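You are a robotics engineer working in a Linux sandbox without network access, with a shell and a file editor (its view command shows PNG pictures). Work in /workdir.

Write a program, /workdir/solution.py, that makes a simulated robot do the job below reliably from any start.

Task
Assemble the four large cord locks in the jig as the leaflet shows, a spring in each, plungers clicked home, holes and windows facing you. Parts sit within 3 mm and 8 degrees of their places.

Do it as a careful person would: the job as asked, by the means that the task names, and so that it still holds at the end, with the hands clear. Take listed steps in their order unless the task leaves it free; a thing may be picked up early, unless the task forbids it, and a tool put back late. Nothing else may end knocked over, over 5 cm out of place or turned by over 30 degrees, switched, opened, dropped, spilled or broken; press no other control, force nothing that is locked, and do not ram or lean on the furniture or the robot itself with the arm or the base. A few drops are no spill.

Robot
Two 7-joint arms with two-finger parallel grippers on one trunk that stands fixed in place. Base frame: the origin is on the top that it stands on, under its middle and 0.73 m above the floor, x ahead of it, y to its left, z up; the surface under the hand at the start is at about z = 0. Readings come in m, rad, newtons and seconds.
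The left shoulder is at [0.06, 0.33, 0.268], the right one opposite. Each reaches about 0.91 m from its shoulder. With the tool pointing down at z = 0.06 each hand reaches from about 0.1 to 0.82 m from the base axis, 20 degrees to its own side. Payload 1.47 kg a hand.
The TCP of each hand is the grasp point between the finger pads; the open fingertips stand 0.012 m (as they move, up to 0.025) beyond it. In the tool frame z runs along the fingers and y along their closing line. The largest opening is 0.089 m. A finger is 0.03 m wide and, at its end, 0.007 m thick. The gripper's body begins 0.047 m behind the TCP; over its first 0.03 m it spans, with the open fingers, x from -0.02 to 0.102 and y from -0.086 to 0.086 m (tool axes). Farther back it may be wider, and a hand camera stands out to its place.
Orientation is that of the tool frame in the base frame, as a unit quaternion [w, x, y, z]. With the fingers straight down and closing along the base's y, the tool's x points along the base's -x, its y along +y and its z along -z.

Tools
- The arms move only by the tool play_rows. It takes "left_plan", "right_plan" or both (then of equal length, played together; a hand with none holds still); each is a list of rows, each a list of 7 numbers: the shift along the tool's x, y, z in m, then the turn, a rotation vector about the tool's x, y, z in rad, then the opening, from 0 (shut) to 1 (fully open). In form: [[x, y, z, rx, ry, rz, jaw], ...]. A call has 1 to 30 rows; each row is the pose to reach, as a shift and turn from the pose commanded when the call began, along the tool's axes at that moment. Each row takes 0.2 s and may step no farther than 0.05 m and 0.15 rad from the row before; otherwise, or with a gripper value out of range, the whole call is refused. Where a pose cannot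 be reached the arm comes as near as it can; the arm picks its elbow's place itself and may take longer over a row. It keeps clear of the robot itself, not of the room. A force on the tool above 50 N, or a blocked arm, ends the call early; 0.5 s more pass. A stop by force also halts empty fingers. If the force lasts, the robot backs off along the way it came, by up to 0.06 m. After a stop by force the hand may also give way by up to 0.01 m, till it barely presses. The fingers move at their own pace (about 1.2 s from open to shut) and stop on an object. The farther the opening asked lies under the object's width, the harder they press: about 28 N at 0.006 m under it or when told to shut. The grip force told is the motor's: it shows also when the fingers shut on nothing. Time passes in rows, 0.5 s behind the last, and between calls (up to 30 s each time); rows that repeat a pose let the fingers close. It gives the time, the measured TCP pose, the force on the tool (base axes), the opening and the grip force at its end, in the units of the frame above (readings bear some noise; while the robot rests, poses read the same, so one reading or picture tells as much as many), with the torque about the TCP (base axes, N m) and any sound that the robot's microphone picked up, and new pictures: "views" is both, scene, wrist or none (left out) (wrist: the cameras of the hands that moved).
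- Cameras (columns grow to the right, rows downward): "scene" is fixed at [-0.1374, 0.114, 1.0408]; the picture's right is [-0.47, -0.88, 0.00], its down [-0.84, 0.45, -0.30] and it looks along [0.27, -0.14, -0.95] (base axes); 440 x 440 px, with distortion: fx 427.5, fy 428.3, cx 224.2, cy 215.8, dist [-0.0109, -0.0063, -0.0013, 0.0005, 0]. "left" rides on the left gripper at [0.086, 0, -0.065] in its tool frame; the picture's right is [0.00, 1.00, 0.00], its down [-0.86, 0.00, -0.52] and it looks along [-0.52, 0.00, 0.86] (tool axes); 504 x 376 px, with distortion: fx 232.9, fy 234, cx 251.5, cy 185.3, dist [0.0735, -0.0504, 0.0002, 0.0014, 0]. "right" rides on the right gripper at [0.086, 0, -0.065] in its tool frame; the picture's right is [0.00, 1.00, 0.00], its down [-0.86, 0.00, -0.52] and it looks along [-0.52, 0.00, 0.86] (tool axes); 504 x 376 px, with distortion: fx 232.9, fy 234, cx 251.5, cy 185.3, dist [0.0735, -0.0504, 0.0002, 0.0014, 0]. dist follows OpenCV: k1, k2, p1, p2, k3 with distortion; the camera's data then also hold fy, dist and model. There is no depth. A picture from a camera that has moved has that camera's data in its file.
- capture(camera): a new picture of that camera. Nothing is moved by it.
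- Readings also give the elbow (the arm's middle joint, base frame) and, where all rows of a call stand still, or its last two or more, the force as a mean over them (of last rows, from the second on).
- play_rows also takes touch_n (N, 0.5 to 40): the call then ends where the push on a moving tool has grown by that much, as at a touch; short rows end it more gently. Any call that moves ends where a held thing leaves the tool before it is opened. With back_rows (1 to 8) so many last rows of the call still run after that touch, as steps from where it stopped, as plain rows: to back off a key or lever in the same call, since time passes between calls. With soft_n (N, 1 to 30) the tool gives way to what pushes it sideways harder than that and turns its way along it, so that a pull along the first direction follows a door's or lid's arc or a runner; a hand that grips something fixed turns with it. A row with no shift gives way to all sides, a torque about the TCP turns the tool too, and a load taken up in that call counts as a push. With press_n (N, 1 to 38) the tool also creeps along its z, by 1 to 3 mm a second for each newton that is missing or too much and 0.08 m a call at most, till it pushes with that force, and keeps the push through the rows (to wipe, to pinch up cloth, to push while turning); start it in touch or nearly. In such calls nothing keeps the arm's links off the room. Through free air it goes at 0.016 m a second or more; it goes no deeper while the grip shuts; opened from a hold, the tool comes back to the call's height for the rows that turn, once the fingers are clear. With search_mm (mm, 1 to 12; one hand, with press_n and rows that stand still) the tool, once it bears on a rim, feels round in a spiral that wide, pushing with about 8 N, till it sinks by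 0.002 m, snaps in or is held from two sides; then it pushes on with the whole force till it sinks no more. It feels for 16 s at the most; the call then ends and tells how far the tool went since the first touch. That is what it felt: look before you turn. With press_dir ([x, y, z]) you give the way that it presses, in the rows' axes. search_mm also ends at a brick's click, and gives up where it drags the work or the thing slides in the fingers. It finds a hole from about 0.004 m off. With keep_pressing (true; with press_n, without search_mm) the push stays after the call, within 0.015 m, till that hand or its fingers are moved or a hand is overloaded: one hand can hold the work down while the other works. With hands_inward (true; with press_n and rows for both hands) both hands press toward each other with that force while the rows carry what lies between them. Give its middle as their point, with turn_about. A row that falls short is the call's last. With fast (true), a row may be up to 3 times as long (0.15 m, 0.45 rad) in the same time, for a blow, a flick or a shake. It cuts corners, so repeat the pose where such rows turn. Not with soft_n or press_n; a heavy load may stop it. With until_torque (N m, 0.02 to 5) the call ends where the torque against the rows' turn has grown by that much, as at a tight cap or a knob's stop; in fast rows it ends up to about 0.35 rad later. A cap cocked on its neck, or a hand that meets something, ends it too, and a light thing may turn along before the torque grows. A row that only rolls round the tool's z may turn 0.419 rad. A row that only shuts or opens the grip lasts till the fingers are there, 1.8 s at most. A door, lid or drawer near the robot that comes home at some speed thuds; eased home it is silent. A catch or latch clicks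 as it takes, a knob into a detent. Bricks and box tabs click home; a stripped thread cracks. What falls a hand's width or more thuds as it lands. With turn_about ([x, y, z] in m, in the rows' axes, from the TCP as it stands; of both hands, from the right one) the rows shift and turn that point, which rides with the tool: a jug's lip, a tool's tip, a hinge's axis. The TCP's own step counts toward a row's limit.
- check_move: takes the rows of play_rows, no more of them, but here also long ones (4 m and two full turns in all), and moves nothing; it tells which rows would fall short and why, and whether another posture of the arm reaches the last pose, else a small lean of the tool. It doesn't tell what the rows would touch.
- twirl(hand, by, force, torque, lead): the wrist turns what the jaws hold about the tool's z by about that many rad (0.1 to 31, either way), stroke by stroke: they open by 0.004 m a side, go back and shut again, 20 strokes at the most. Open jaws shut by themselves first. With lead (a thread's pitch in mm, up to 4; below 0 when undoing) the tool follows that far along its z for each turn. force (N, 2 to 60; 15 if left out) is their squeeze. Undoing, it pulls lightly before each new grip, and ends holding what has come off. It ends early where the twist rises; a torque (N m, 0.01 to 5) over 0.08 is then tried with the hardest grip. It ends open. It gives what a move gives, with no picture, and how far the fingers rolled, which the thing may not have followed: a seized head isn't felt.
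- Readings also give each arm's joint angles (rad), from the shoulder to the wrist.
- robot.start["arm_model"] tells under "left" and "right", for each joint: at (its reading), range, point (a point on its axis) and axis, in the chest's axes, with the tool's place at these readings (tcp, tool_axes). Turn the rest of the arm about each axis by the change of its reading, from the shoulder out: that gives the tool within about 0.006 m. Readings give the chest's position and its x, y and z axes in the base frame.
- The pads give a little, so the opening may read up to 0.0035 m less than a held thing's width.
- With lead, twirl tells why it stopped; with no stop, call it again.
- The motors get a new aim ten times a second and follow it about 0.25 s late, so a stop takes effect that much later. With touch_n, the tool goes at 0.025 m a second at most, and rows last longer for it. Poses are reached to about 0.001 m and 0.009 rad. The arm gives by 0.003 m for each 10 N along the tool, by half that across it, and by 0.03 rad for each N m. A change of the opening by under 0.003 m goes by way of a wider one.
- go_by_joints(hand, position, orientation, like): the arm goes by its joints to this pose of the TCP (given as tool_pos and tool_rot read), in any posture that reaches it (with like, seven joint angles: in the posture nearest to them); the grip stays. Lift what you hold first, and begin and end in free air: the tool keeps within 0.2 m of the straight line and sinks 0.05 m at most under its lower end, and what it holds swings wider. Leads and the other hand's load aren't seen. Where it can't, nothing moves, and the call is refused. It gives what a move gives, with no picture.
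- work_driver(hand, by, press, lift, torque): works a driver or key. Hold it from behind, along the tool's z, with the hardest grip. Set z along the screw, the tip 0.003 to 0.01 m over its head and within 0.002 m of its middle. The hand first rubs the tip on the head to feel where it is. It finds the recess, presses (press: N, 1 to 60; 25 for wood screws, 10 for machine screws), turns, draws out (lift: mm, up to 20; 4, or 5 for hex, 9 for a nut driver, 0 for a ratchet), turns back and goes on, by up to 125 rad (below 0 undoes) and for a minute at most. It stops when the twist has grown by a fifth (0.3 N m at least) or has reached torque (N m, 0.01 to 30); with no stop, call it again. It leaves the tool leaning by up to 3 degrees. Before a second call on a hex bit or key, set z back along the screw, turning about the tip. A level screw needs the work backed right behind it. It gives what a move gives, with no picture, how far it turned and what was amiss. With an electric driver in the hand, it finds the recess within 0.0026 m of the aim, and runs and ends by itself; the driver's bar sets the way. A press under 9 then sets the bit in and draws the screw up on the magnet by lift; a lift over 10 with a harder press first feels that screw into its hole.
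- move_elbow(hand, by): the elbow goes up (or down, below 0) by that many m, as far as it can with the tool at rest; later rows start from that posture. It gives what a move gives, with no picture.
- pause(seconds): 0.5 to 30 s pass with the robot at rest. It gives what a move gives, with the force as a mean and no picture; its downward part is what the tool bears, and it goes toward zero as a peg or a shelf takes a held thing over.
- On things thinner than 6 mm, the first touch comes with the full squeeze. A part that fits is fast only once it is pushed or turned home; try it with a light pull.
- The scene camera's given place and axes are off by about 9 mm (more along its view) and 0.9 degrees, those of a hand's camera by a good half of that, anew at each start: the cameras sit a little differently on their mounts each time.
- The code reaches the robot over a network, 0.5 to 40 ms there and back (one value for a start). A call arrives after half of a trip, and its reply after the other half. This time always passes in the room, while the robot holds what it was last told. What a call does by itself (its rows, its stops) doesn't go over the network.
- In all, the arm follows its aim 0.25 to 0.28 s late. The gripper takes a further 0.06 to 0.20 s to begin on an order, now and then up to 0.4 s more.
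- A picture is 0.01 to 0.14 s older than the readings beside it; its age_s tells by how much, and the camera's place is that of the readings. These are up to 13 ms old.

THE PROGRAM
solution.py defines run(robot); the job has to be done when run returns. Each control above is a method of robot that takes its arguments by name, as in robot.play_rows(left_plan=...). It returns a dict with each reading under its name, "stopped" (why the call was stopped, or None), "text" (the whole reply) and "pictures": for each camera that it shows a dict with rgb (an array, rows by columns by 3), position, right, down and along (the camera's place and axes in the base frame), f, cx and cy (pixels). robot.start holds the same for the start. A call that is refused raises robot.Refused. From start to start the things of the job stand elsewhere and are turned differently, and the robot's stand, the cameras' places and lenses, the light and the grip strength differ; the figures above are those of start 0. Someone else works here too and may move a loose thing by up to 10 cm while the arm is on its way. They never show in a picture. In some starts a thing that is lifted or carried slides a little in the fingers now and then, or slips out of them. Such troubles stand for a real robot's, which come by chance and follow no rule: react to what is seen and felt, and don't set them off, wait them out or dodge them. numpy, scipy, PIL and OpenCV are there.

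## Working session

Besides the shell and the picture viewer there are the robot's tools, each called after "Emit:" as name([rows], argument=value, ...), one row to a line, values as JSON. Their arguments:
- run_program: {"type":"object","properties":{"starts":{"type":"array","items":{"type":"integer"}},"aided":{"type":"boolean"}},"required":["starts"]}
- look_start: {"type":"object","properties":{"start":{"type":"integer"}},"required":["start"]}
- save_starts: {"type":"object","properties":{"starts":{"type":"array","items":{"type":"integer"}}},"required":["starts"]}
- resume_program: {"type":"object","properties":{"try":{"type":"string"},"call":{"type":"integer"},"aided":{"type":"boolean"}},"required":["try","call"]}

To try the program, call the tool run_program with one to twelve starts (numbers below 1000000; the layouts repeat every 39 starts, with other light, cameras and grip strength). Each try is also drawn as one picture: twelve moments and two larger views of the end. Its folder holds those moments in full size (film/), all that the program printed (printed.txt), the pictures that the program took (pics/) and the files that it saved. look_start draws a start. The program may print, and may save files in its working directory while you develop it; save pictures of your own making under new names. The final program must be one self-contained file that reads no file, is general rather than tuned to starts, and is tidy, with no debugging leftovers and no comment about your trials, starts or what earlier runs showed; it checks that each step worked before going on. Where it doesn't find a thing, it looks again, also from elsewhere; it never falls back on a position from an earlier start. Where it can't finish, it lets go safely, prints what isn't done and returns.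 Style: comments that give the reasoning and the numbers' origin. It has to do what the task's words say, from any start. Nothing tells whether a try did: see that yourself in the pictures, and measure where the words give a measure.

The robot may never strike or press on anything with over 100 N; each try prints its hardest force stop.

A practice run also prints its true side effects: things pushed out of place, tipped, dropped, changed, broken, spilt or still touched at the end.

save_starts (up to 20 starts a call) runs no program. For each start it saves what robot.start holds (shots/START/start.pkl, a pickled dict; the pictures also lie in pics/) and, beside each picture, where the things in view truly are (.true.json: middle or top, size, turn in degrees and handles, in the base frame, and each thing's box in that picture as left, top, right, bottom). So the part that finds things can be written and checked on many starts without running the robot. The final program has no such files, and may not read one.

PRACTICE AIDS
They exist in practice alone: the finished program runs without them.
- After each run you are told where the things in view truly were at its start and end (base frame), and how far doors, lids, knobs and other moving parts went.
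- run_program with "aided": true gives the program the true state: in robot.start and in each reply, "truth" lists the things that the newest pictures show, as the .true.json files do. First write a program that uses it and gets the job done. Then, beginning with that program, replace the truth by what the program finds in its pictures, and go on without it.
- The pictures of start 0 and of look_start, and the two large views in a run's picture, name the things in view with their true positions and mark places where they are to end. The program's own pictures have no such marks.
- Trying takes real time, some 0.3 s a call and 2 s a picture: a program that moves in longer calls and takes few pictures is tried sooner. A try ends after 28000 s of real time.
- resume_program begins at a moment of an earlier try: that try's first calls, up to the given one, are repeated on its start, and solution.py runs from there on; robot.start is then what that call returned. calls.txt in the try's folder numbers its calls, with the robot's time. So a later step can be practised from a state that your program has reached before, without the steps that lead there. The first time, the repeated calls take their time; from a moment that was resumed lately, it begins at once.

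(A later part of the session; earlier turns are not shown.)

```bash
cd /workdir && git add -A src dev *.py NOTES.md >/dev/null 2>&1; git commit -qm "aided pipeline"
grep -v "spot \|yaw in hand" runs/010_start61/printed.txt | cut -c1-220 | sed -n 1,75p; cat runs/010_start47/printed.txt | grep -i "refused\|setback\|stopped\|colour" | cut -c1-250
```

```text
2 [0+3.0] locate_jig/travel/park/move t6 l 27 [286.7 557.6 329.9] [90.  -0.1] o 0.0889 F [0.2, -0.2, -0.3] 
4 [4+2.7] locate_jig/travel/move t11 r 23 [ 443.  -469.   171.2] [179.1  -0. ] o 0.0888 F [-0.4, -1.4, 0.0] 
5 [7+3.8] locate_jig/travel/move t16 r 22 [ 441.4 -463.5  110.3] [-45.   -0.2] o 0.0888 F [0.5, 0.0, -0.7] 
     #0  
7 [11+2.9] locate_jig/travel/move t20 r 17 [ 413.3 -463.4  110.1] [-135.   -0.] o 0.0457 F [-1.0, -0.3, 0.3] 
     #1  
9 [14+4.2] locate_jig/travel/move t26 r 29 [ 441.4 -435.2  110. ] [45. -0.] o 0.0196 F [0.5, 0.3, 0.0] 
     #2  
11 [18+2.9] locate_jig/travel/move t30 r 17 [ 413.1 -435.   110. ] [134.8   0. ] o 0.0889 F [-0.6, 0.0, 0.7] 
     #3  
13 [22+3.0] seat_shell/fetch/inspect/travel/move t35 r 16 [ 395.5 -484.4   57.3] [134.9  37.8] o 0.0581 F [0.0, -0.6, 0.4] 
     #4 shell [0.419, -0.507, 0.011] y-115 t0 
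15 [25+4.0] seat_shell/fetch/pick/travel/move t41 r 27 [ 413.9 -510.2   55.5] [-145.    -0.1] o 0.0359 F [0.4, 0.4, -0.1] 
     #5 shell [0.419, -0.507, 0.011] y-115 t0 
16 [29+0.9] seat_shell/fetch/pick/close_on/straight t42 r 5 [ 412.8 -510.7   30.7] [-145.    -0.1] o 0.0359 F [-1.0, 0.1, 0.5] 
17 [30+0.8] seat_shell/fetch/pick/close_on/set_jaw t43 r 1 [ 412.8 -510.7   30.6] [-145.    -0.1] o 0.027 F [-0.5, -0.4, -0.1] 
19 [31+4.0] seat_shell/bring_over/travel/move t47 r 16 [ 456.3 -503.1   87.2] [143.2   0.2] o 0.027 F [0.9, 0.6, -0.7] 
20 [35+5.3] seat_shell/bring_over/travel/move t51 r 15 [ 478.9 -496.5   59.7] [105.2  -0. ] o 0.027 F [0.8, -0.2, 0.3] 
     #6 shell [0.481, -0.503, 0.04] y135 t0 tool[ 6.8  0.9 19.5] held[ 5.9  0.  19.2]
21 [41+1.1] seat_shell/straight t52 r 3 [ 478.5 -496.2   50. ] [105.2  -0. ] o 0.027 F [0.1, -0.1, 0.0] 
22 [42+0.8] seat_shell/let_go/set_jaw t53 r 1 [ 478.5 -496.3   49.9] [105.2  -0. ] o 0.0359 F [-0.3, -0.4, 0.6] 
23 [43+2.3] seat_shell/look_at_nest/straight t55 r 6 [ 478.7 -496.5   80.4] [105.2  -0. ] o 0.0359 F [0.3, 1.6, -0.6] 
     #7 shell [0.481, -0.503, 0.026] y135 t0 
25 [45+3.0] seat_shell/fetch/inspect/travel/move t58 r 16 [ 532.4 -428.1   57.4] [105.1  37.6] o 0.0586 F [0.5, 0.0, -0.6] 
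     #8 shell [0.542, -0.459, 0.011] y84 t0 
27 [48+3.8] seat_shell/fetch/pick/travel/move t64 r 26 [ 541.7 -459.4   55.8] [174.2   0.2] o 0.0355 F [0.7, -1.3, -0.6] 
     #9 shell [0.542, -0.459, 0.011] y84 t0 
28 [52+0.9] seat_shell/fetch/pick/close_on/straight t66 r 5 [ 540.6 -459.5   30.8] [174.2   0.3] o 0.0355 F [-1.0, 0.2, 0.3] 
29 [53+0.8] seat_shell/fetch/pick/close_on/set_jaw t67 r 1 [ 540.6 -459.5   30.8] [174.2   0.3] o 0.0267 F [-0.1, -0.1, 0.8] 
31 [54+3.6] seat_shell/bring_over/travel/move t71 r 17 [ 480.3 -465.9   86.7] [92.5  0.2] o 0.0267 F [0.3, -0.8, 0.1] 
32 [58+4.6] seat_shell/bring_over/travel/move t74 r 16 [ 445.1 -466.7   60.8] [45.   0.2] o 0.0267 F [0.3, -0.9, 0.4] 
     #10 shell [0.444, -0.468, 0.041] y-45 t0 tool[ 2.5  0.4 19.6] held[-0.  -0.  19.6]
33 [62+1.1] seat_shell/straight t76 r 3 [ 447.  -465.6   50. ] [45.   0.2] o 0.0267 F [-0.8, 0.5, 0.7] 
34 [64+0.9] seat_shell/let_go/set_jaw t77 r 1 [ 447.  -465.5   50. ] [45.   0.2] o 0.0364 F [0.0, 0.0, 0.6] 
35 [64+2.2] seat_shell/look_at_nest/straight t79 r 6 [ 446.7 -465.5   80.7] [45.   0.2] o 0.0364 F [-0.3, 0.6, 0.2] 
     #11 shell [0.447, -0.467, 0.026] y-45 t0 
37 [67+2.3] seat_shell/fetch/find/look_somewhere_new/travel/move t81 r 9 [ 526.4 -384.5  140.1] [38.6 -0.1] o 0.0887 F [-0.3, 0.1, 0.0] 
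     #12 spring [0.537, -0.391, 0.007] y-90 t0 
39 [69+2.9] seat_shell/fetch/find/look_somewhere_new/travel/move t84 r 11 [ 529.8 -606.1  139.6] [59.5  0.2] o 0.0887 F [-0.7, 0.1, 0.9] 
     #13  
41 [72+3.4] seat_shell/fetch/find/look_somewhere_new/travel/move t88 r 19 [ 236.7 -287.6  137.9] [147.4  -0.3] o 0.0887 F [0.3, 0.7, -1.1] {'stopped': 'stopped in row 16 (right hand): the arm was blocked (forearm on some
     #14  
setback: the right arm was stopped on its way
43 [76+2.1] seat_shell/fetch/find/look_somewhere_new/travel/move t91 r 7 [ 228.6 -287.4  137.4] [149.   0.] o 0.0887 F [-0.7, -1.0, -0.7] {'stopped': 'stopped in row 4 (right hand): the arm was blocked (forearm on someth
     #15  
setback: the right arm was stopped on its way
45 [78+2.2] seat_shell/fetch/find/look_somewhere_new/travel/move t93 r 7 [ 223.  -286.6  137.8] [149.7  -0. ] o 0.0887 F [-1.3, 0.1, -0.2] {'stopped': 'stopped in row 4 (right hand): the arm was blocked (forearm on somet
     #16  
setback: the right arm was stopped on its way
47 [81+1.9] seat_shell/fetch/find/look_somewhere_new/travel/move t95 r 7 [ 222.7 -285.   139.9] [150.2  -0.1] o 0.0887 F [0.5, -0.1, -0.4] 
     #17  
49 [83+3.2] seat_shell/fetch/find/look_somewhere_new/travel/move t100 r 19 [ 654.3 -502.4  140.5] [-151.2   -0. ] o 0.0887 F [-1.0, -0.3, 0.0] 
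     #18  
51 [86+2.8] seat_shell/fetch/inspect/travel/move t103 r 16 [ 652.9 -411.1   57.7] [-134.9   38. ] o 0.0575 F [0.3, 0.2, -0.3] 
     #19 shell [0.677, -0.388, 0.011] y-119 t0 
53 [90+4.0] seat_shell/fetch/pick/travel/move t109 r 26 [ 675.6 -388.4   55.2] [151.   -0.1] o 0.0354 F [-0.1, 0.1, 0.3] 
     #20 shell [0.677, -0.388, 0.011] y-119 t0 
54 [94+1.0] seat_shell/fetch/pick/close_on/straight t111 r 5 [ 675.  -389.    30.7] [151.   -0.1] o 0.0354 F [-0.6, 0.1, -0.7] 
55 [95+1.0] seat_shell/fetch/pick/close_on/set_jaw t112 r 1 [ 675.  -389.    30.7] [151.   -0.1] o 0.0266 F [-1.0, 0.5, -0.2] 
57 [96+7.1] seat_shell/bring_over/travel/move t118 r 30 [ 409.2 -431.2   60.7] [45.  0.] o 0.0266 F [0.2, -0.2, -0.6] 
     #21 shell [0.408, -0.432, 0.041] y135 t0 tool[ 2.4  0.7 19.7] held[ 0.1 -0.  19.6]
58 [103+1.2] seat_shell/straight t119 r 3 [ 410.9 -429.7   49.6] [45.  0.] o 0.0266 F [-0.1, 0.2, 0.6] 
59 [104+0.7] seat_shell/let_go/set_jaw t120 r 1 [ 410.8 -429.7   49.5] [45.  0.] o 0.0365 F [0.3, 0.1, 0.0] 
60 [105+2.0] seat_shell/look_at_nest/straight t122 r 6 [ 411.1 -429.9   80.8] [45.   0.1] o 0.0365 F [0.1, 0.0, -0.5] 
     #22 shell [0.41, -0.431, 0.026] y135 t0 
62 [107+3.4] seat_shell/fetch/inspect/travel/move t126 r 16 [ 477.8 -300.9   57.9] [45.  37.8] o 0.0585 F [0.0, -0.8, 0.2] 
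     #23 shell [0.456, -0.323, 0.011] y128 t0 
64 [111+3.4] seat_shell/fetch/pick/travel/move t131 r 21 [ 454.5 -323.3   55.2] [37.9 -0. ] o 0.0362 F [-0.6, -0.2, -0.2] 
     #24 shell [0.456, -0.323, 0.011] y128 t0 
65 [114+0.9] seat_shell/fetch/pick/close_on/straight t132 r 5 [ 454.6 -324.    30.7] [37.9 -0. ] o 0.0362 F [-0.1, 0.2, -0.6] 
66 [115+0.9] seat_shell/fetch/pick/close_on/set_jaw t133 r 1 [ 454.6 -323.9   30.8] [37.9 -0. ] o 0.0266 F [1.3, 0.2, -0.1] 
68 [117+5.1] seat_shell/bring_over/travel/move t138 r 22 [ 373.  -397.3   60.4] [44.9  0. ] o 0.0266 F [0.5, 0.0, 0.7] 
     #25 shell [0.374, -0.396, 0.041] y135 t0 tool[-0.7  0.8 19.2] held[-0.6  0.  19.3]
69 [122+1.1] seat_shell/straight t139 r 3 [ 373.5 -397.    50. ] [44.9  0. ] o 0.0266 F [0.1, 0.5, 0.2] 
70 [123+0.7] seat_shell/let_go/set_jaw t140 r 1 [ 373.4 -397.    49.9] [44.9  0. ] o 0.0366 F [0.3, -0.8, -0.5] 
25 [43+0.4] seat_shell/fetch/inspect/travel/move/can_follow left REFUSED ["row 14, 15 (row 14: the arm would meet the robot's body; short by 0.003 m and 0.0 rad; no clear posture reaches the last pose from here; it does with "]
26 [43+0.4] seat_shell/fetch/inspect/travel/move/can_follow left REFUSED ["row 13, 14, 15, 16, 17 (row 13: the arm would meet the robot's body; short by 0.008 m and 0.0 rad; no clear posture reaches the last pose from here; i"]
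29 [47+0.4] seat_shell/fetch/pick/travel/move/can_follow left REFUSED ['row 19, 20, 21, 22, 23, 24, 25 (row 19: joint 2, 4 at its end (1 is at the shoulder); short by 0.007 m and 0.017 rad; another posture of the arm reach']
30 [48+0.5] seat_shell/fetch/pick/travel/move/can_follow left REFUSED ['row 16, 17, 18, 19, 20, 21, 22, 23, 24, 25, 26, 27, 28, 29, 30 (row 16: joint 2, 4 at its end (1 is at the shoulder); short by 0.002 m and 0.07 rad; a']
31 [48+0.4] seat_shell/fetch/pick/travel/move/can_follow left REFUSED ['row 16, 17, 18, 19, 20, 21, 22 (row 16: joint 2, 4 at its end (1 is at the shoulder); short by 0.006 m and 0.017 rad; another posture of the arm reach']
32 [49+0.4] seat_shell/fetch/pick/travel/move/can_follow left REFUSED ['row 16, 17, 18, 19, 20, 21, 22 (row 16: joint 2, 4 at its end (1 is at the shoulder); short by 0.006 m and 0.017 rad; another posture of the arm reach']
33 [49+0.5] seat_shell/fetch/pick/travel/move/can_follow left REFUSED ['row 19, 20, 21, 22, 23, 24, 25 (row 19: joint 2, 4 at its end (1 is at the shoulder); short by 0.007 m and 0.017 rad; another posture of the arm reach']
34 [50+0.5] seat_shell/fetch/pick/travel/move/can_follow left REFUSED ['row 16, 17, 18, 19, 20, 21, 22, 23, 24, 25, 26, 27, 28, 29, 30 (row 16: joint 2, 4 at its end (1 is at the shoulder); short by 0.002 m and 0.07 rad; a']
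     COLOUR beige -> black
41 [62+3.3] seat_shell/fetch/set_down/straight t75 l 13 [264.1 251.1  30.8] [-177.8   15.3] o 0.0265 F [0.6, -0.1, 1.1] {'stopped': 'stopped in row 13 (left hand): the force on the tool changed by as much as was asked; the '}
     COLOUR black -> beige
setback: the black shell is not where it was
133 [229+1.4] drop_spring/straight t252 l 3 [265.   -5.7  62.3] [179.9   0. ] o 0.0069 F [0.0, 0.0, 3.2] {'stopped': 'stopped in row 3 (left hand): the force on the tool changed by as much as was asked; the c'}
setback: the black plunger is not where it was
     COLOUR black -> beige
setback: the black plunger is not where it was
157 [275+1.4] click_plunger/straight t303 l 2 [267.8 145.1  64.5] [179.7   0. ] o 0.0144 F [0.2, -0.3, 0.2] {'stopped': 'stopped in row 2 (left hand): the force on the tool changed by as much as was asked; the c', 'heard': 'snap'}
170 [299+2.7] click_plunger/fetch/set_down/straight t330 l 13 [170.2 -92.3  36.3] [137.9  14.9] o 0.0143 F [-0.2, -0.9, 1.6] {'stopped': 'stopped in row 13 (left hand): the force on the tool changed by as much as was asked; the '}
184 [321+1.3] click_plunger/straight t353 l 2 [265.4  95.   63.4] [179.8   0.1] o 0.0143 F [0.0, 0.0, 2.0] {'stopped': 'stopped in row 2 (left hand): the force on the tool changed by as much as was asked; the c', 'heard': 'snap'}
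189 [328+0.3] click_plunger/fetch/inspect/travel/move/can_follow left REFUSED ["row 5 (row 5: the arm would meet the robot's body; short by 0.018 m and 0.122 rad; another posture of the arm reaches the last pose)"]
190 [328+0.3] click_plunger/fetch/inspect/travel/move/can_follow left REFUSED ["row 6 (row 6: the arm would meet the robot's body; short by 0.004 m and 0.035 rad; another posture of the arm reaches the last pose)"]
203 [353+1.5] click_plunger/straight t388 l 2 [263.8  45.5  63.4] [179.9  -0.2] o 0.0145 F [0.5, -0.6, 1.1] {'stopped': 'stopped in row 2 (left hand): the force on the tool changed by as much as was asked; the c', 'heard': 'snap'}
206 [358+0.6] click_plunger/fetch/inspect/travel/move/can_follow left REFUSED ["row 22, 23, 24 (row 22: the arm would meet the robot's body; short by 0.005 m and 0.0 rad; no clear posture reaches the last pose from here; it does w"]
211 [365+0.5] click_plunger/fetch/pick/travel/move/can_follow left REFUSED ['row 11, 12, 13, 14, 15, 16, 17, 18, 19, 20, 21, 22 (row 11: the arm would meet the other arm; short by 0.002 m and 0.122 rad; no clear posture reaches']
212 [366+1.6] click_plunger/fetch/pick/travel/move/can_follow left REFUSED ['row 10, 11, 12, 13, 14, 15, 16, 17, 18, 19, 20, 21, 22, 23, 24, 25, 26, 27, 28, 29, 30 (row 10: the arm would meet the other arm; short by 0.006 m and']
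213 [367+1.5] click_plunger/fetch/pick/travel/move/can_follow left REFUSED ['row 11, 12, 13, 14, 15, 16, 17, 18, 19, 20, 21, 22, 23, 24, 25, 26, 27, 28, 29, 30 (row 11: the arm would meet the other arm; short by 0.004 m and 0.1']
214 [369+0.6] click_plunger/fetch/pick/travel/move/can_follow left REFUSED ['row 11, 12, 13, 14, 15, 16, 17, 18, 19, 20, 21, 22 (row 11: the arm would meet the other arm; short by 0.002 m and 0.122 rad; no clear posture reaches']
     COLOUR beige -> black
235 [403+1.3] click_plunger/straight t438 l 2 [264.5  -5.6  63.7] [-179.8   -0. ] o 0.0143 F [-0.1, 0.2, 1.2] {'stopped': 'stopped in row 2 (left hand): the force on the tool changed by as much as was asked; the c', 'heard': 'snap'}bash: git: command not found
```

View /workdir/runs/010_start61/film.png

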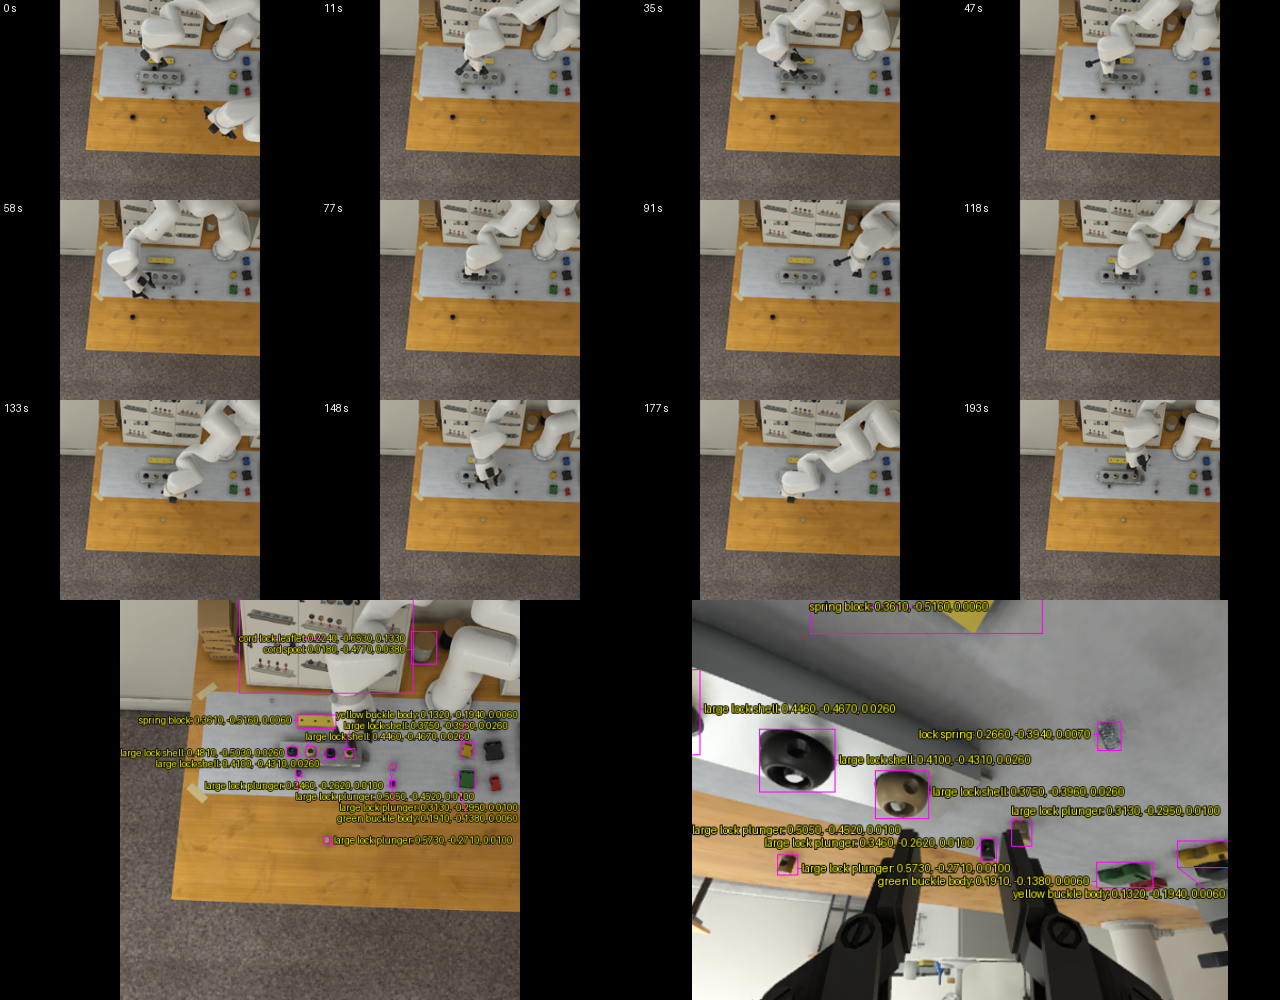

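```bash
cd /workdir && ls && wc -l src/*.py dev/*.py && cat build.py
```

```text
base.py
build.py
cal0.npy
dev
ex.py
lay.py
lay2.py
ld.py
mont.py
off.py
pics
runs
shots
solution.py
src
start0
t1.py
t2.py
t3.py
t4.py
t5.py
tr.py
v
   84 src/a_geometry.py
   71 src/b_shapes.py
   77 src/c_camera.py
    0 src/d_vision.py
  131 src/e_bench.py
  153 src/f_arm.py
  388 src/g_job.py
   61 dev/log.py
    1 dev/opt.py
   42 dev/stub.py
 1008 total
import sys,glob
mode=sys.argv[1] if len(sys.argv)>1 else 'dev'
s=''.join(open(f).read() for f in sorted(glob.glob('src/*.py')))
if mode=='stub': s+=open('dev/stub.py').read()
for extra in sys.argv[2:]: s+=open(extra).read()
if mode!='final': s+=open('dev/log.py').read()
compile(s,'solution.py','exec'); open('solution.py','w').write(s); print(mode,len(s.splitlines()),'lines')
```

```bash
cd /workdir && cat src/a_geometry.py src/b_shapes.py src/c_camera.py src/e_bench.py
```

```text
import itertools
from dataclasses import dataclass, field

import cv2
import numpy as np
from scipy import ndimage
from scipy.spatial.transform import Rotation

MM = 0.001
DEG = np.pi / 180
UP = np.array([0.0, 0.0, 1.0])


# ---------------------------------------------------------------- geometry

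def turn(rotation_vector):
    return Rotation.from_rotvec(rotation_vector).as_matrix()


def turn_vector(matrix):
    return Rotation.from_matrix(matrix).as_rotvec()


def unit(v):
    return v / np.linalg.norm(v, axis=-1, keepdims=True)


def heading(angle):
    """Level unit vector(s) at this angle from the base's x."""
    return np.stack([np.cos(angle), np.sin(angle), np.zeros_like(angle, dtype=float)], -1)


def bearing(v):
    return np.arctan2(v[..., 1], v[..., 0])


def wrap(angle, period=2 * np.pi):
    return (angle + period / 2) % period - period / 2


def at_height(point, z):
    return np.asarray(point) * [1, 1, 0] + z * UP


def level_distance(a, b):
    return np.linalg.norm(np.asarray(a)[..., :2] - np.asarray(b)[..., :2], axis=-1)


def grid(*axes):
    """All combinations of the axes' values, one to a row."""
    return np.stack(np.meshgrid(*axes, indexing="ij"), -1).reshape(-1, len(axes))


# A pose of the hand is [x, y, z, yaw, pitch]: the fingers point down and the camera looks along
# `yaw`; `pitch` swings the fingertips that way, so that the hand leans towards its camera.

def tool_axes(pose):
    yaw, pitch = pose[..., 3], pose[..., 4, None]
    ahead, cos, sin = heading(yaw), np.cos(pitch), np.sin(pitch)
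    return np.stack([-cos * ahead - sin * UP, heading(yaw + np.pi / 2), sin * ahead - cos * UP], -1)


def pose_of(place, axes):
    yaw = bearing(axes[:, 1]) - np.pi / 2
    return np.r_[place, yaw, np.arctan2(axes[:, 2] @ heading(yaw), -axes[2, 2])]


def shifted(pose, shift):
    return pose + np.concatenate([shift, np.zeros(shift.shape[:-1] + (2,))], -1)


def poses_holding(point, local, yaw, pitch):
    """The poses with these yaws and pitches that have the tool-frame point `local` at `point`."""
    yaw, pitch = np.broadcast_arrays(yaw, pitch)
    poses = np.stack([0 * yaw, 0 * yaw, 0 * yaw, yaw, pitch], -1)
    return shifted(poses, point - (tool_axes(poses) @ local[..., None])[..., 0])


def crosses_boxes(origin, points, boxes):
    """Does the line from `origin` to each point pass through one of the (low, high) boxes?"""
    way = (points - origin)[..., None, :] + 1e-12
    first, second = (boxes[:, 0] - origin[..., None, :]) / way, (boxes[:, 1] - origin[..., None, :]) / way
    enters, leaves = np.minimum(first, second).max(-1), np.maximum(first, second).min(-1)
    return ((enters < leaves) & (enters < 1) & (leaves > 0)).any(-1)


# ---------------------------------------------------------------- sizes

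@dataclass(frozen=True)
class Kind:
    name: str
    radius: float
    height: float
    grip_height: float  # of the spot that is gripped, above the foot
    grip_depth: float   # how far that spot lies inside the fingertips
    squeeze_to: float   # the opening asked: 4 mm under the width presses with about 15 N


# Sizes were measured in pictures of the parts. Springs and plungers are held by their top ends,
# because the fingers cannot follow them into the shell.
SHELL = Kind("shell", 14 * MM, 22 * MM, 11 * MM, 5 * MM, 23 * MM)
SPRING = Kind("spring", 3.5 * MM, 14 * MM, 11 * MM, 3.5 * MM, 5 * MM)
PLUNGER = Kind("plunger", 7 * MM, 19 * MM, 15.5 * MM, 4 * MM, 10 * MM)

# The jig's frame: x from its labelled front to its back, y to the left, z up from the bench.
JIG_SIZE = np.array([56, 216, 24]) * MM
NEST_PITCH = 50 * MM
NEST_RADIUS = 15 * MM
LOCK_COLOURS = ("black", "beige", "black", "beige")  # left to right, as leaflet and labels say
FOOT_IN_JIG = {SHELL: 15 * MM, SPRING: 17 * MM, PLUNGER: 27 * MM}  # heights in a finished lock
SHELL_TOP = FOOT_IN_JIG[SHELL] + SHELL.height

# The yellow spring block lies behind the jig and parallel to it.
BLOCK_SIZE = np.array([30, 136, 12]) * MM
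BLOCK_BEHIND_JIG = 95 * MM

# The robot: each arm stands under its shoulder, the camera pole at the origin.
ARM_BASES = {"left": np.array([0.06, 0.33, 0.0]), "right": np.array([0.06, -0.33, 0.0])}
ARM_FOOT_RADIUS = 0.063
POLE_FOOT_RADIUS = 0.05
MAX_OPENING = 0.0888
FINGER_BOXES = 6  # the first so many of hand_boxes()


def fingertip(opening):
    """How far the fingertips stand beyond the TCP: they swing on 55 mm links, 12 to 25 mm out."""
    return 0.012 + 0.055 * (np.sqrt(1 - (opening / 0.11 - 0.1625) ** 2) - 0.7643)


def hand_boxes(opening):
    """The hand as (low, high) boxes in the tool frame, from the robot's description and pictures."""
    face, tip, linkage = opening / 2, fingertip(opening), 0.055 + 0.35 * opening
    finger = np.array([[[-0.016, face, tip - 0.014], [0.016, face + 0.0075, tip]],
                       [[-0.016, face, tip - 0.040], [0.016, face + 0.014, tip - 0.013]],
                       [[-0.017, face, -0.050], [0.017, face + 0.025, tip - 0.038]]])
    other_finger = np.sort(finger * [1, -1, 1], axis=1)
    body = np.array([[[-0.012, -linkage, -0.090], [0.012, linkage, -0.047]],
                     [[-0.035, -0.055, -0.155], [0.035, 0.055, -0.055]],
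                     [[-0.045, -0.045, -0.300], [0.045, 0.045, -0.155]],   # wrist
                     [[-0.056, -0.020, -0.125], [0.075, 0.020, -0.078]],   # plug and camera bracket
                     [[0.075, -0.016, -0.097], [0.110, 0.016, -0.061]]])   # camera
    return np.concatenate([finger, other_finger, body])


def hand_corners(poses, opening):
    boxes = hand_boxes(opening)
    corners = np.concatenate([grid(*box.T) for box in boxes])
    return poses[..., None, :3] + corners @ np.swapaxes(tool_axes(poses), -1, -2)


def raised(poses, opening, height):
    """These poses drawn back along the tool until nothing of the hand is lower than `height`."""
    lacking = np.maximum(height - hand_corners(poses, opening)[..., 2].min(-1), 0)
    along = tool_axes(poses)[..., 2]
    return shifted(poses, along * (lacking / along[..., 2])[..., None])


# ---------------------------------------------------------------- pictures

# The hand camera's nominal mount in the tool frame (robot description).
MOUNT_PLACE = np.array([0.086, 0.0, -0.065])
MOUNT_AXES = turn([0, -np.arctan2(0.5167, 0.8562), 0]) @ turn([0, 0, np.pi / 2])


class View:
    """A picture together with its camera's pose.

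    `mount` is the camera's mounting error: a shift and a rotation vector in its own axes.
    """

    def __init__(self, picture, mount=None, opening=0.0):
        self.rgb = np.asarray(picture["rgb"], np.float32)
        self.height, self.width = self.rgb.shape[:2]
        self.focal = np.array([picture["f"], picture.get("fy", picture["f"])])
        self.centre = np.array([picture["cx"], picture["cy"]])
        self.distortion = np.array(picture.get("dist", np.zeros(5)), float)
        self.told_place = np.array(picture["position"], float)
        self.told_axes = Rotation.from_matrix(
            np.column_stack([picture["right"], picture["down"], picture["along"]])).as_matrix()
        # For a hand camera: the tool's pose at the picture, and the fingers' opening.
        self.tool_axes = self.told_axes @ MOUNT_AXES.T
        self.tool_place = self.told_place - self.tool_axes @ MOUNT_PLACE
        self.opening = opening
        self.set_mount(np.zeros(6) if mount is None else mount)

    def set_mount(self, mount):
        self.place = self.told_place + self.told_axes @ mount[:3]
        self.axes = self.told_axes @ turn(mount[3:6])

    def from_tool(self, points):
        return self.tool_place + points @ self.tool_axes.T

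    def to_tool(self, points):
        return (points - self.tool_place) @ self.tool_axes

    def project(self, points):
        """Pixels of points in the base frame; what is far out of view lands far outside."""
        local = (points - self.place) @ self.axes
        xy = local[..., :2] / np.maximum(local[..., 2:], 1e-4)
        x, y = xy[..., 0], xy[..., 1]
        r2 = np.minimum(x * x + y * y, 2.0)  # the lens polynomial folds back beyond the corners
        k1, k2, p1, p2, k3 = self.distortion
        gain = 1 + r2 * (k1 + r2 * (k2 + r2 * k3))
        bent = np.stack([x * gain + 2 * p1 * x * y + p2 * (r2 + 2 * x * x),
                         y * gain + 2 * p2 * x * y + p1 * (r2 + 2 * y * y)], -1)
        return np.clip(bent * self.focal + self.centre, -1e4, 1e4)

    def in_frame(self, pixels, margin=1):
        return ((pixels >= margin) & (pixels <= [self.width - 1 - margin, self.height - 1 - margin])).all(-1)

    def read(self, pixels, image=None):
        """Interpolated values of the picture (or of an image made from it) at these pixels."""
        image = self.rgb if image is None else image
        flat = pixels.reshape(-1, 2).astype(np.float32)
        padded = np.resize(flat, (-(-len(flat) // 1024), 1024, 2))  # remap limits a side's length
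        values = cv2.remap(image, padded, None, cv2.INTER_LINEAR, borderMode=cv2.BORDER_REPLICATE)
        return values.reshape(-1, *image.shape[2:])[:len(flat)].reshape(pixels.shape[:-1] + image.shape[2:])

    def colours(self, points):
        return self.read(self.project(points))


def would_see(poses, opening, point):
    """From which of these poses is the point well inside the hand camera's picture, past the fingers?"""
    local = ((point - poses[:, :3])[:, None] @ tool_axes(poses))[:, 0]
    ray = (local - MOUNT_PLACE) @ MOUNT_AXES
    framed = (np.abs(ray[:, :2]) < ray[:, 2:] * [0.9, 0.65]).all(1)  # the edges are at 1.08 and 0.8
    return framed & ~crosses_boxes(MOUNT_PLACE, local, hand_boxes(opening)[:FINGER_BOXES])


def camera_places(poses):
    return poses[:, :3] + tool_axes(poses) @ MOUNT_PLACE


# ---------------------------------------------------------------- the map of the bench

@dataclass(eq=False)
class Part:
    kind: Kind
    colour: str | None
    centre: np.ndarray
    axis: np.ndarray = field(default_factory=UP.copy)  # from its foot to its top
    yaw: float | None = None                            # of the cord hole or window, modulo 180 degrees

    def __str__(self):
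        return f"{self.colour or 'steel'} {self.kind.name}"

    @property
    def upright(self):
        return self.axis[2] > np.cos(15 * DEG)

    def spot(self, height):
        """The point of its axis that lies this far above its foot."""
        return self.centre + (height - self.kind.height / 2) * self.axis

    def balls(self):
        radius, height = self.kind.radius, self.kind.height
        heights = [height / 2] if self.kind is SHELL else np.linspace(radius / 2, height - radius / 2, 4)
        return np.array([[*self.spot(h), radius] for h in heights])


@dataclass(eq=False)
class Nest:
    number: int
    colour: str
    centre: np.ndarray
    parts: dict = field(default_factory=dict)  # what has been put in, by kind


class Bench:
    """Where the jig, the parts and the obstacles are. Obstacles are kept as balls (x, y, z, r)."""

    # The leaflet stands 0.16 m or more behind the jig, leaning back by 1 in 2. Cartons and spools
    # begin 0.26 m behind the jig, and all of it is lower than 0.29 m.
    LEAFLET_FOOT, LEAFLET_HALF_WIDTH, LEAFLET_SLOPE = 0.16, 0.215, 0.5
    STOCK_FRONT, STOCK_HEIGHT = 0.26, 0.29

    def __init__(self, centre, yaw):
        self.parts = []
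        self.bumps = np.zeros((0, 4))  # things that the fingers met and no picture explained
        self.leaflet_foot = self.LEAFLET_FOOT
        self.nests = [Nest(i + 1, colour, centre) for i, colour in enumerate(LOCK_COLOURS)]
        self.place_jig(centre, yaw)

    def place_jig(self, centre, yaw):
        self.centre, self.yaw, self.axes = centre, yaw, turn(yaw * UP)
        for i, nest in enumerate(self.nests):
            nest.centre = self.from_jig([0, (1.5 - i) * NEST_PITCH, 0])

    def from_jig(self, points):
        return self.centre + np.asarray(points) @ self.axes.T

    def to_jig(self, points):
        return (points - self.centre) @ self.axes

    def add(self, part):
        self.parts.append(part)
        ahead, left, _ = self.to_jig(part.centre)
        if abs(left) < self.LEAFLET_HALF_WIDTH:  # a part that is in sight is not under the leaflet
            self.leaflet_foot = max(self.leaflet_foot, min(ahead + 0.025, 0.2))

    def forget(self, part):
        self.parts = [other for other in self.parts if other is not part]

    def fixed_balls(self):
        def slab(size, ahead=0.0, left=0.0):
            x, y = (np.linspace(-s / 2, s / 2, int(s / 0.004) + 2) for s in size[:2])
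            return grid(x + ahead, y + left, [size[2]], [0.0])

        tab = np.array([24, 22, 9]) * MM  # with the head of its bolt
        tab_middle = (JIG_SIZE[1] + tab[1]) / 2
        leaflet = grid([0.0], np.linspace(-1, 1, 22) * (self.LEAFLET_HALF_WIDTH - 0.01),
                       np.arange(0.04, 0.275, 0.02), [0.01])
        leaflet[:, 0] = self.leaflet_foot + 0.011 + self.LEAFLET_SLOPE * leaflet[:, 2]
        balls = np.concatenate([slab(JIG_SIZE), slab(tab, left=tab_middle), slab(tab, left=-tab_middle),
                                slab(BLOCK_SIZE, ahead=BLOCK_BEHIND_JIG), leaflet])
        balls[:, :3] = self.from_jig(balls[:, :3])
        heights = np.arange(0.0, 0.3, 0.02)
        columns = [grid(base[:1], base[1:2], heights, [0.052]) for base in ARM_BASES.values()]
        flanges = [np.c_[base + 0.056 * heading(np.arange(40) * 9 * DEG) + 0.004 * UP, np.full(40, 0.008)]
                   for base in ARM_BASES.values()]
        pole = [grid([0.0], [0.0], heights, [0.025]), [[0, 0, 0, POLE_FOOT_RADIUS]],
                grid([0.03, 0.045, 0.06], [-0.014, 0, 0.014], [0.1], [0.016])]  # with its plate
        return np.concatenate([balls, *columns, *flanges, *pole])

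    def clearance(self, poses, opening, ignoring=()):
        """The hand's distance from the nearest obstacle at each pose, counted up to 20 mm."""
        parts = self.parts + [part for nest in self.nests for part in nest.parts.values()]
        balls = np.concatenate([self.fixed_balls(), self.bumps]
                               + [part.balls() for part in parts if part not in ignoring])
        corners, axes, limit = hand_corners(poses, opening), tool_axes(poses), 0.02
        local = self.to_jig(corners)
        to_stock = np.maximum(self.STOCK_FRONT - local[..., 0], local[..., 2] - self.STOCK_HEIGHT)
        gap = np.minimum(np.minimum(to_stock, local[..., 2]).min(1), limit)
        for (low, high), box in zip(hand_boxes(opening), np.split(corners, corners.shape[1] // 8, axis=1)):
            reach = limit + balls[:, 3:]
            near = balls[((balls[:, :3] > box.min((0, 1)) - reach) & (balls[:, :3] < box.max((0, 1)) + reach)).all(1)]
            if len(near):
                inside = (near[:, :3] - poses[:, None, :3]) @ axes
                outside = np.linalg.norm(inside - np.clip(inside, low, high), axis=-1)
                gap = np.minimum(gap, (outside - near[:, 3]).min(1))
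        return gap

    def hides(self, camera, points):
        """Is the jig or the robot in the line of sight?"""
        jig = np.array([[[-0.5, -0.5, 0], [0.5, 0.5, 1]]]) * JIG_SIZE
        robot = [[base - [0.05, 0.05, 0], base + [0.05, 0.05, 0.3]] for base in ARM_BASES.values()]
        robot += [[[-0.04, -0.04, 0], [0.04, 0.04, 0.1]], [[-0.1, -0.03, 0.09], [0.075, 0.03, 0.11]]]
        return (crosses_boxes(self.to_jig(camera), self.to_jig(points), jig)
                | crosses_boxes(camera, points, np.array(robot)))

    def is_open_bench(self, points, margin=0.0):
        """Could a loose part be here, this far from the jig, the block, the leaflet and the robot?"""
        ahead, left, _ = np.moveaxis(np.abs(self.to_jig(points)), -1, 0)
        behind = self.to_jig(points)[..., 0]
        taken = (ahead < JIG_SIZE[0] / 2 + margin) & (left < JIG_SIZE[1] / 2 + margin)
        taken |= (ahead < 0.011 + margin) & (left < JIG_SIZE[1] / 2 + 0.02 + margin)
        taken |= (np.abs(behind - BLOCK_BEHIND_JIG) < BLOCK_SIZE[0] / 2 + margin) & (left < BLOCK_SIZE[1] / 2 + margin)
        taken |= behind > np.where(left < self.LEAFLET_HALF_WIDTH, 0.19, self.STOCK_FRONT) - margin
        taken |= level_distance(points, np.zeros(3)) < POLE_FOOT_RADIUS + margin
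        for base in ARM_BASES.values():
            taken |= level_distance(points, base) < ARM_FOOT_RADIUS + margin
        return ~taken
```

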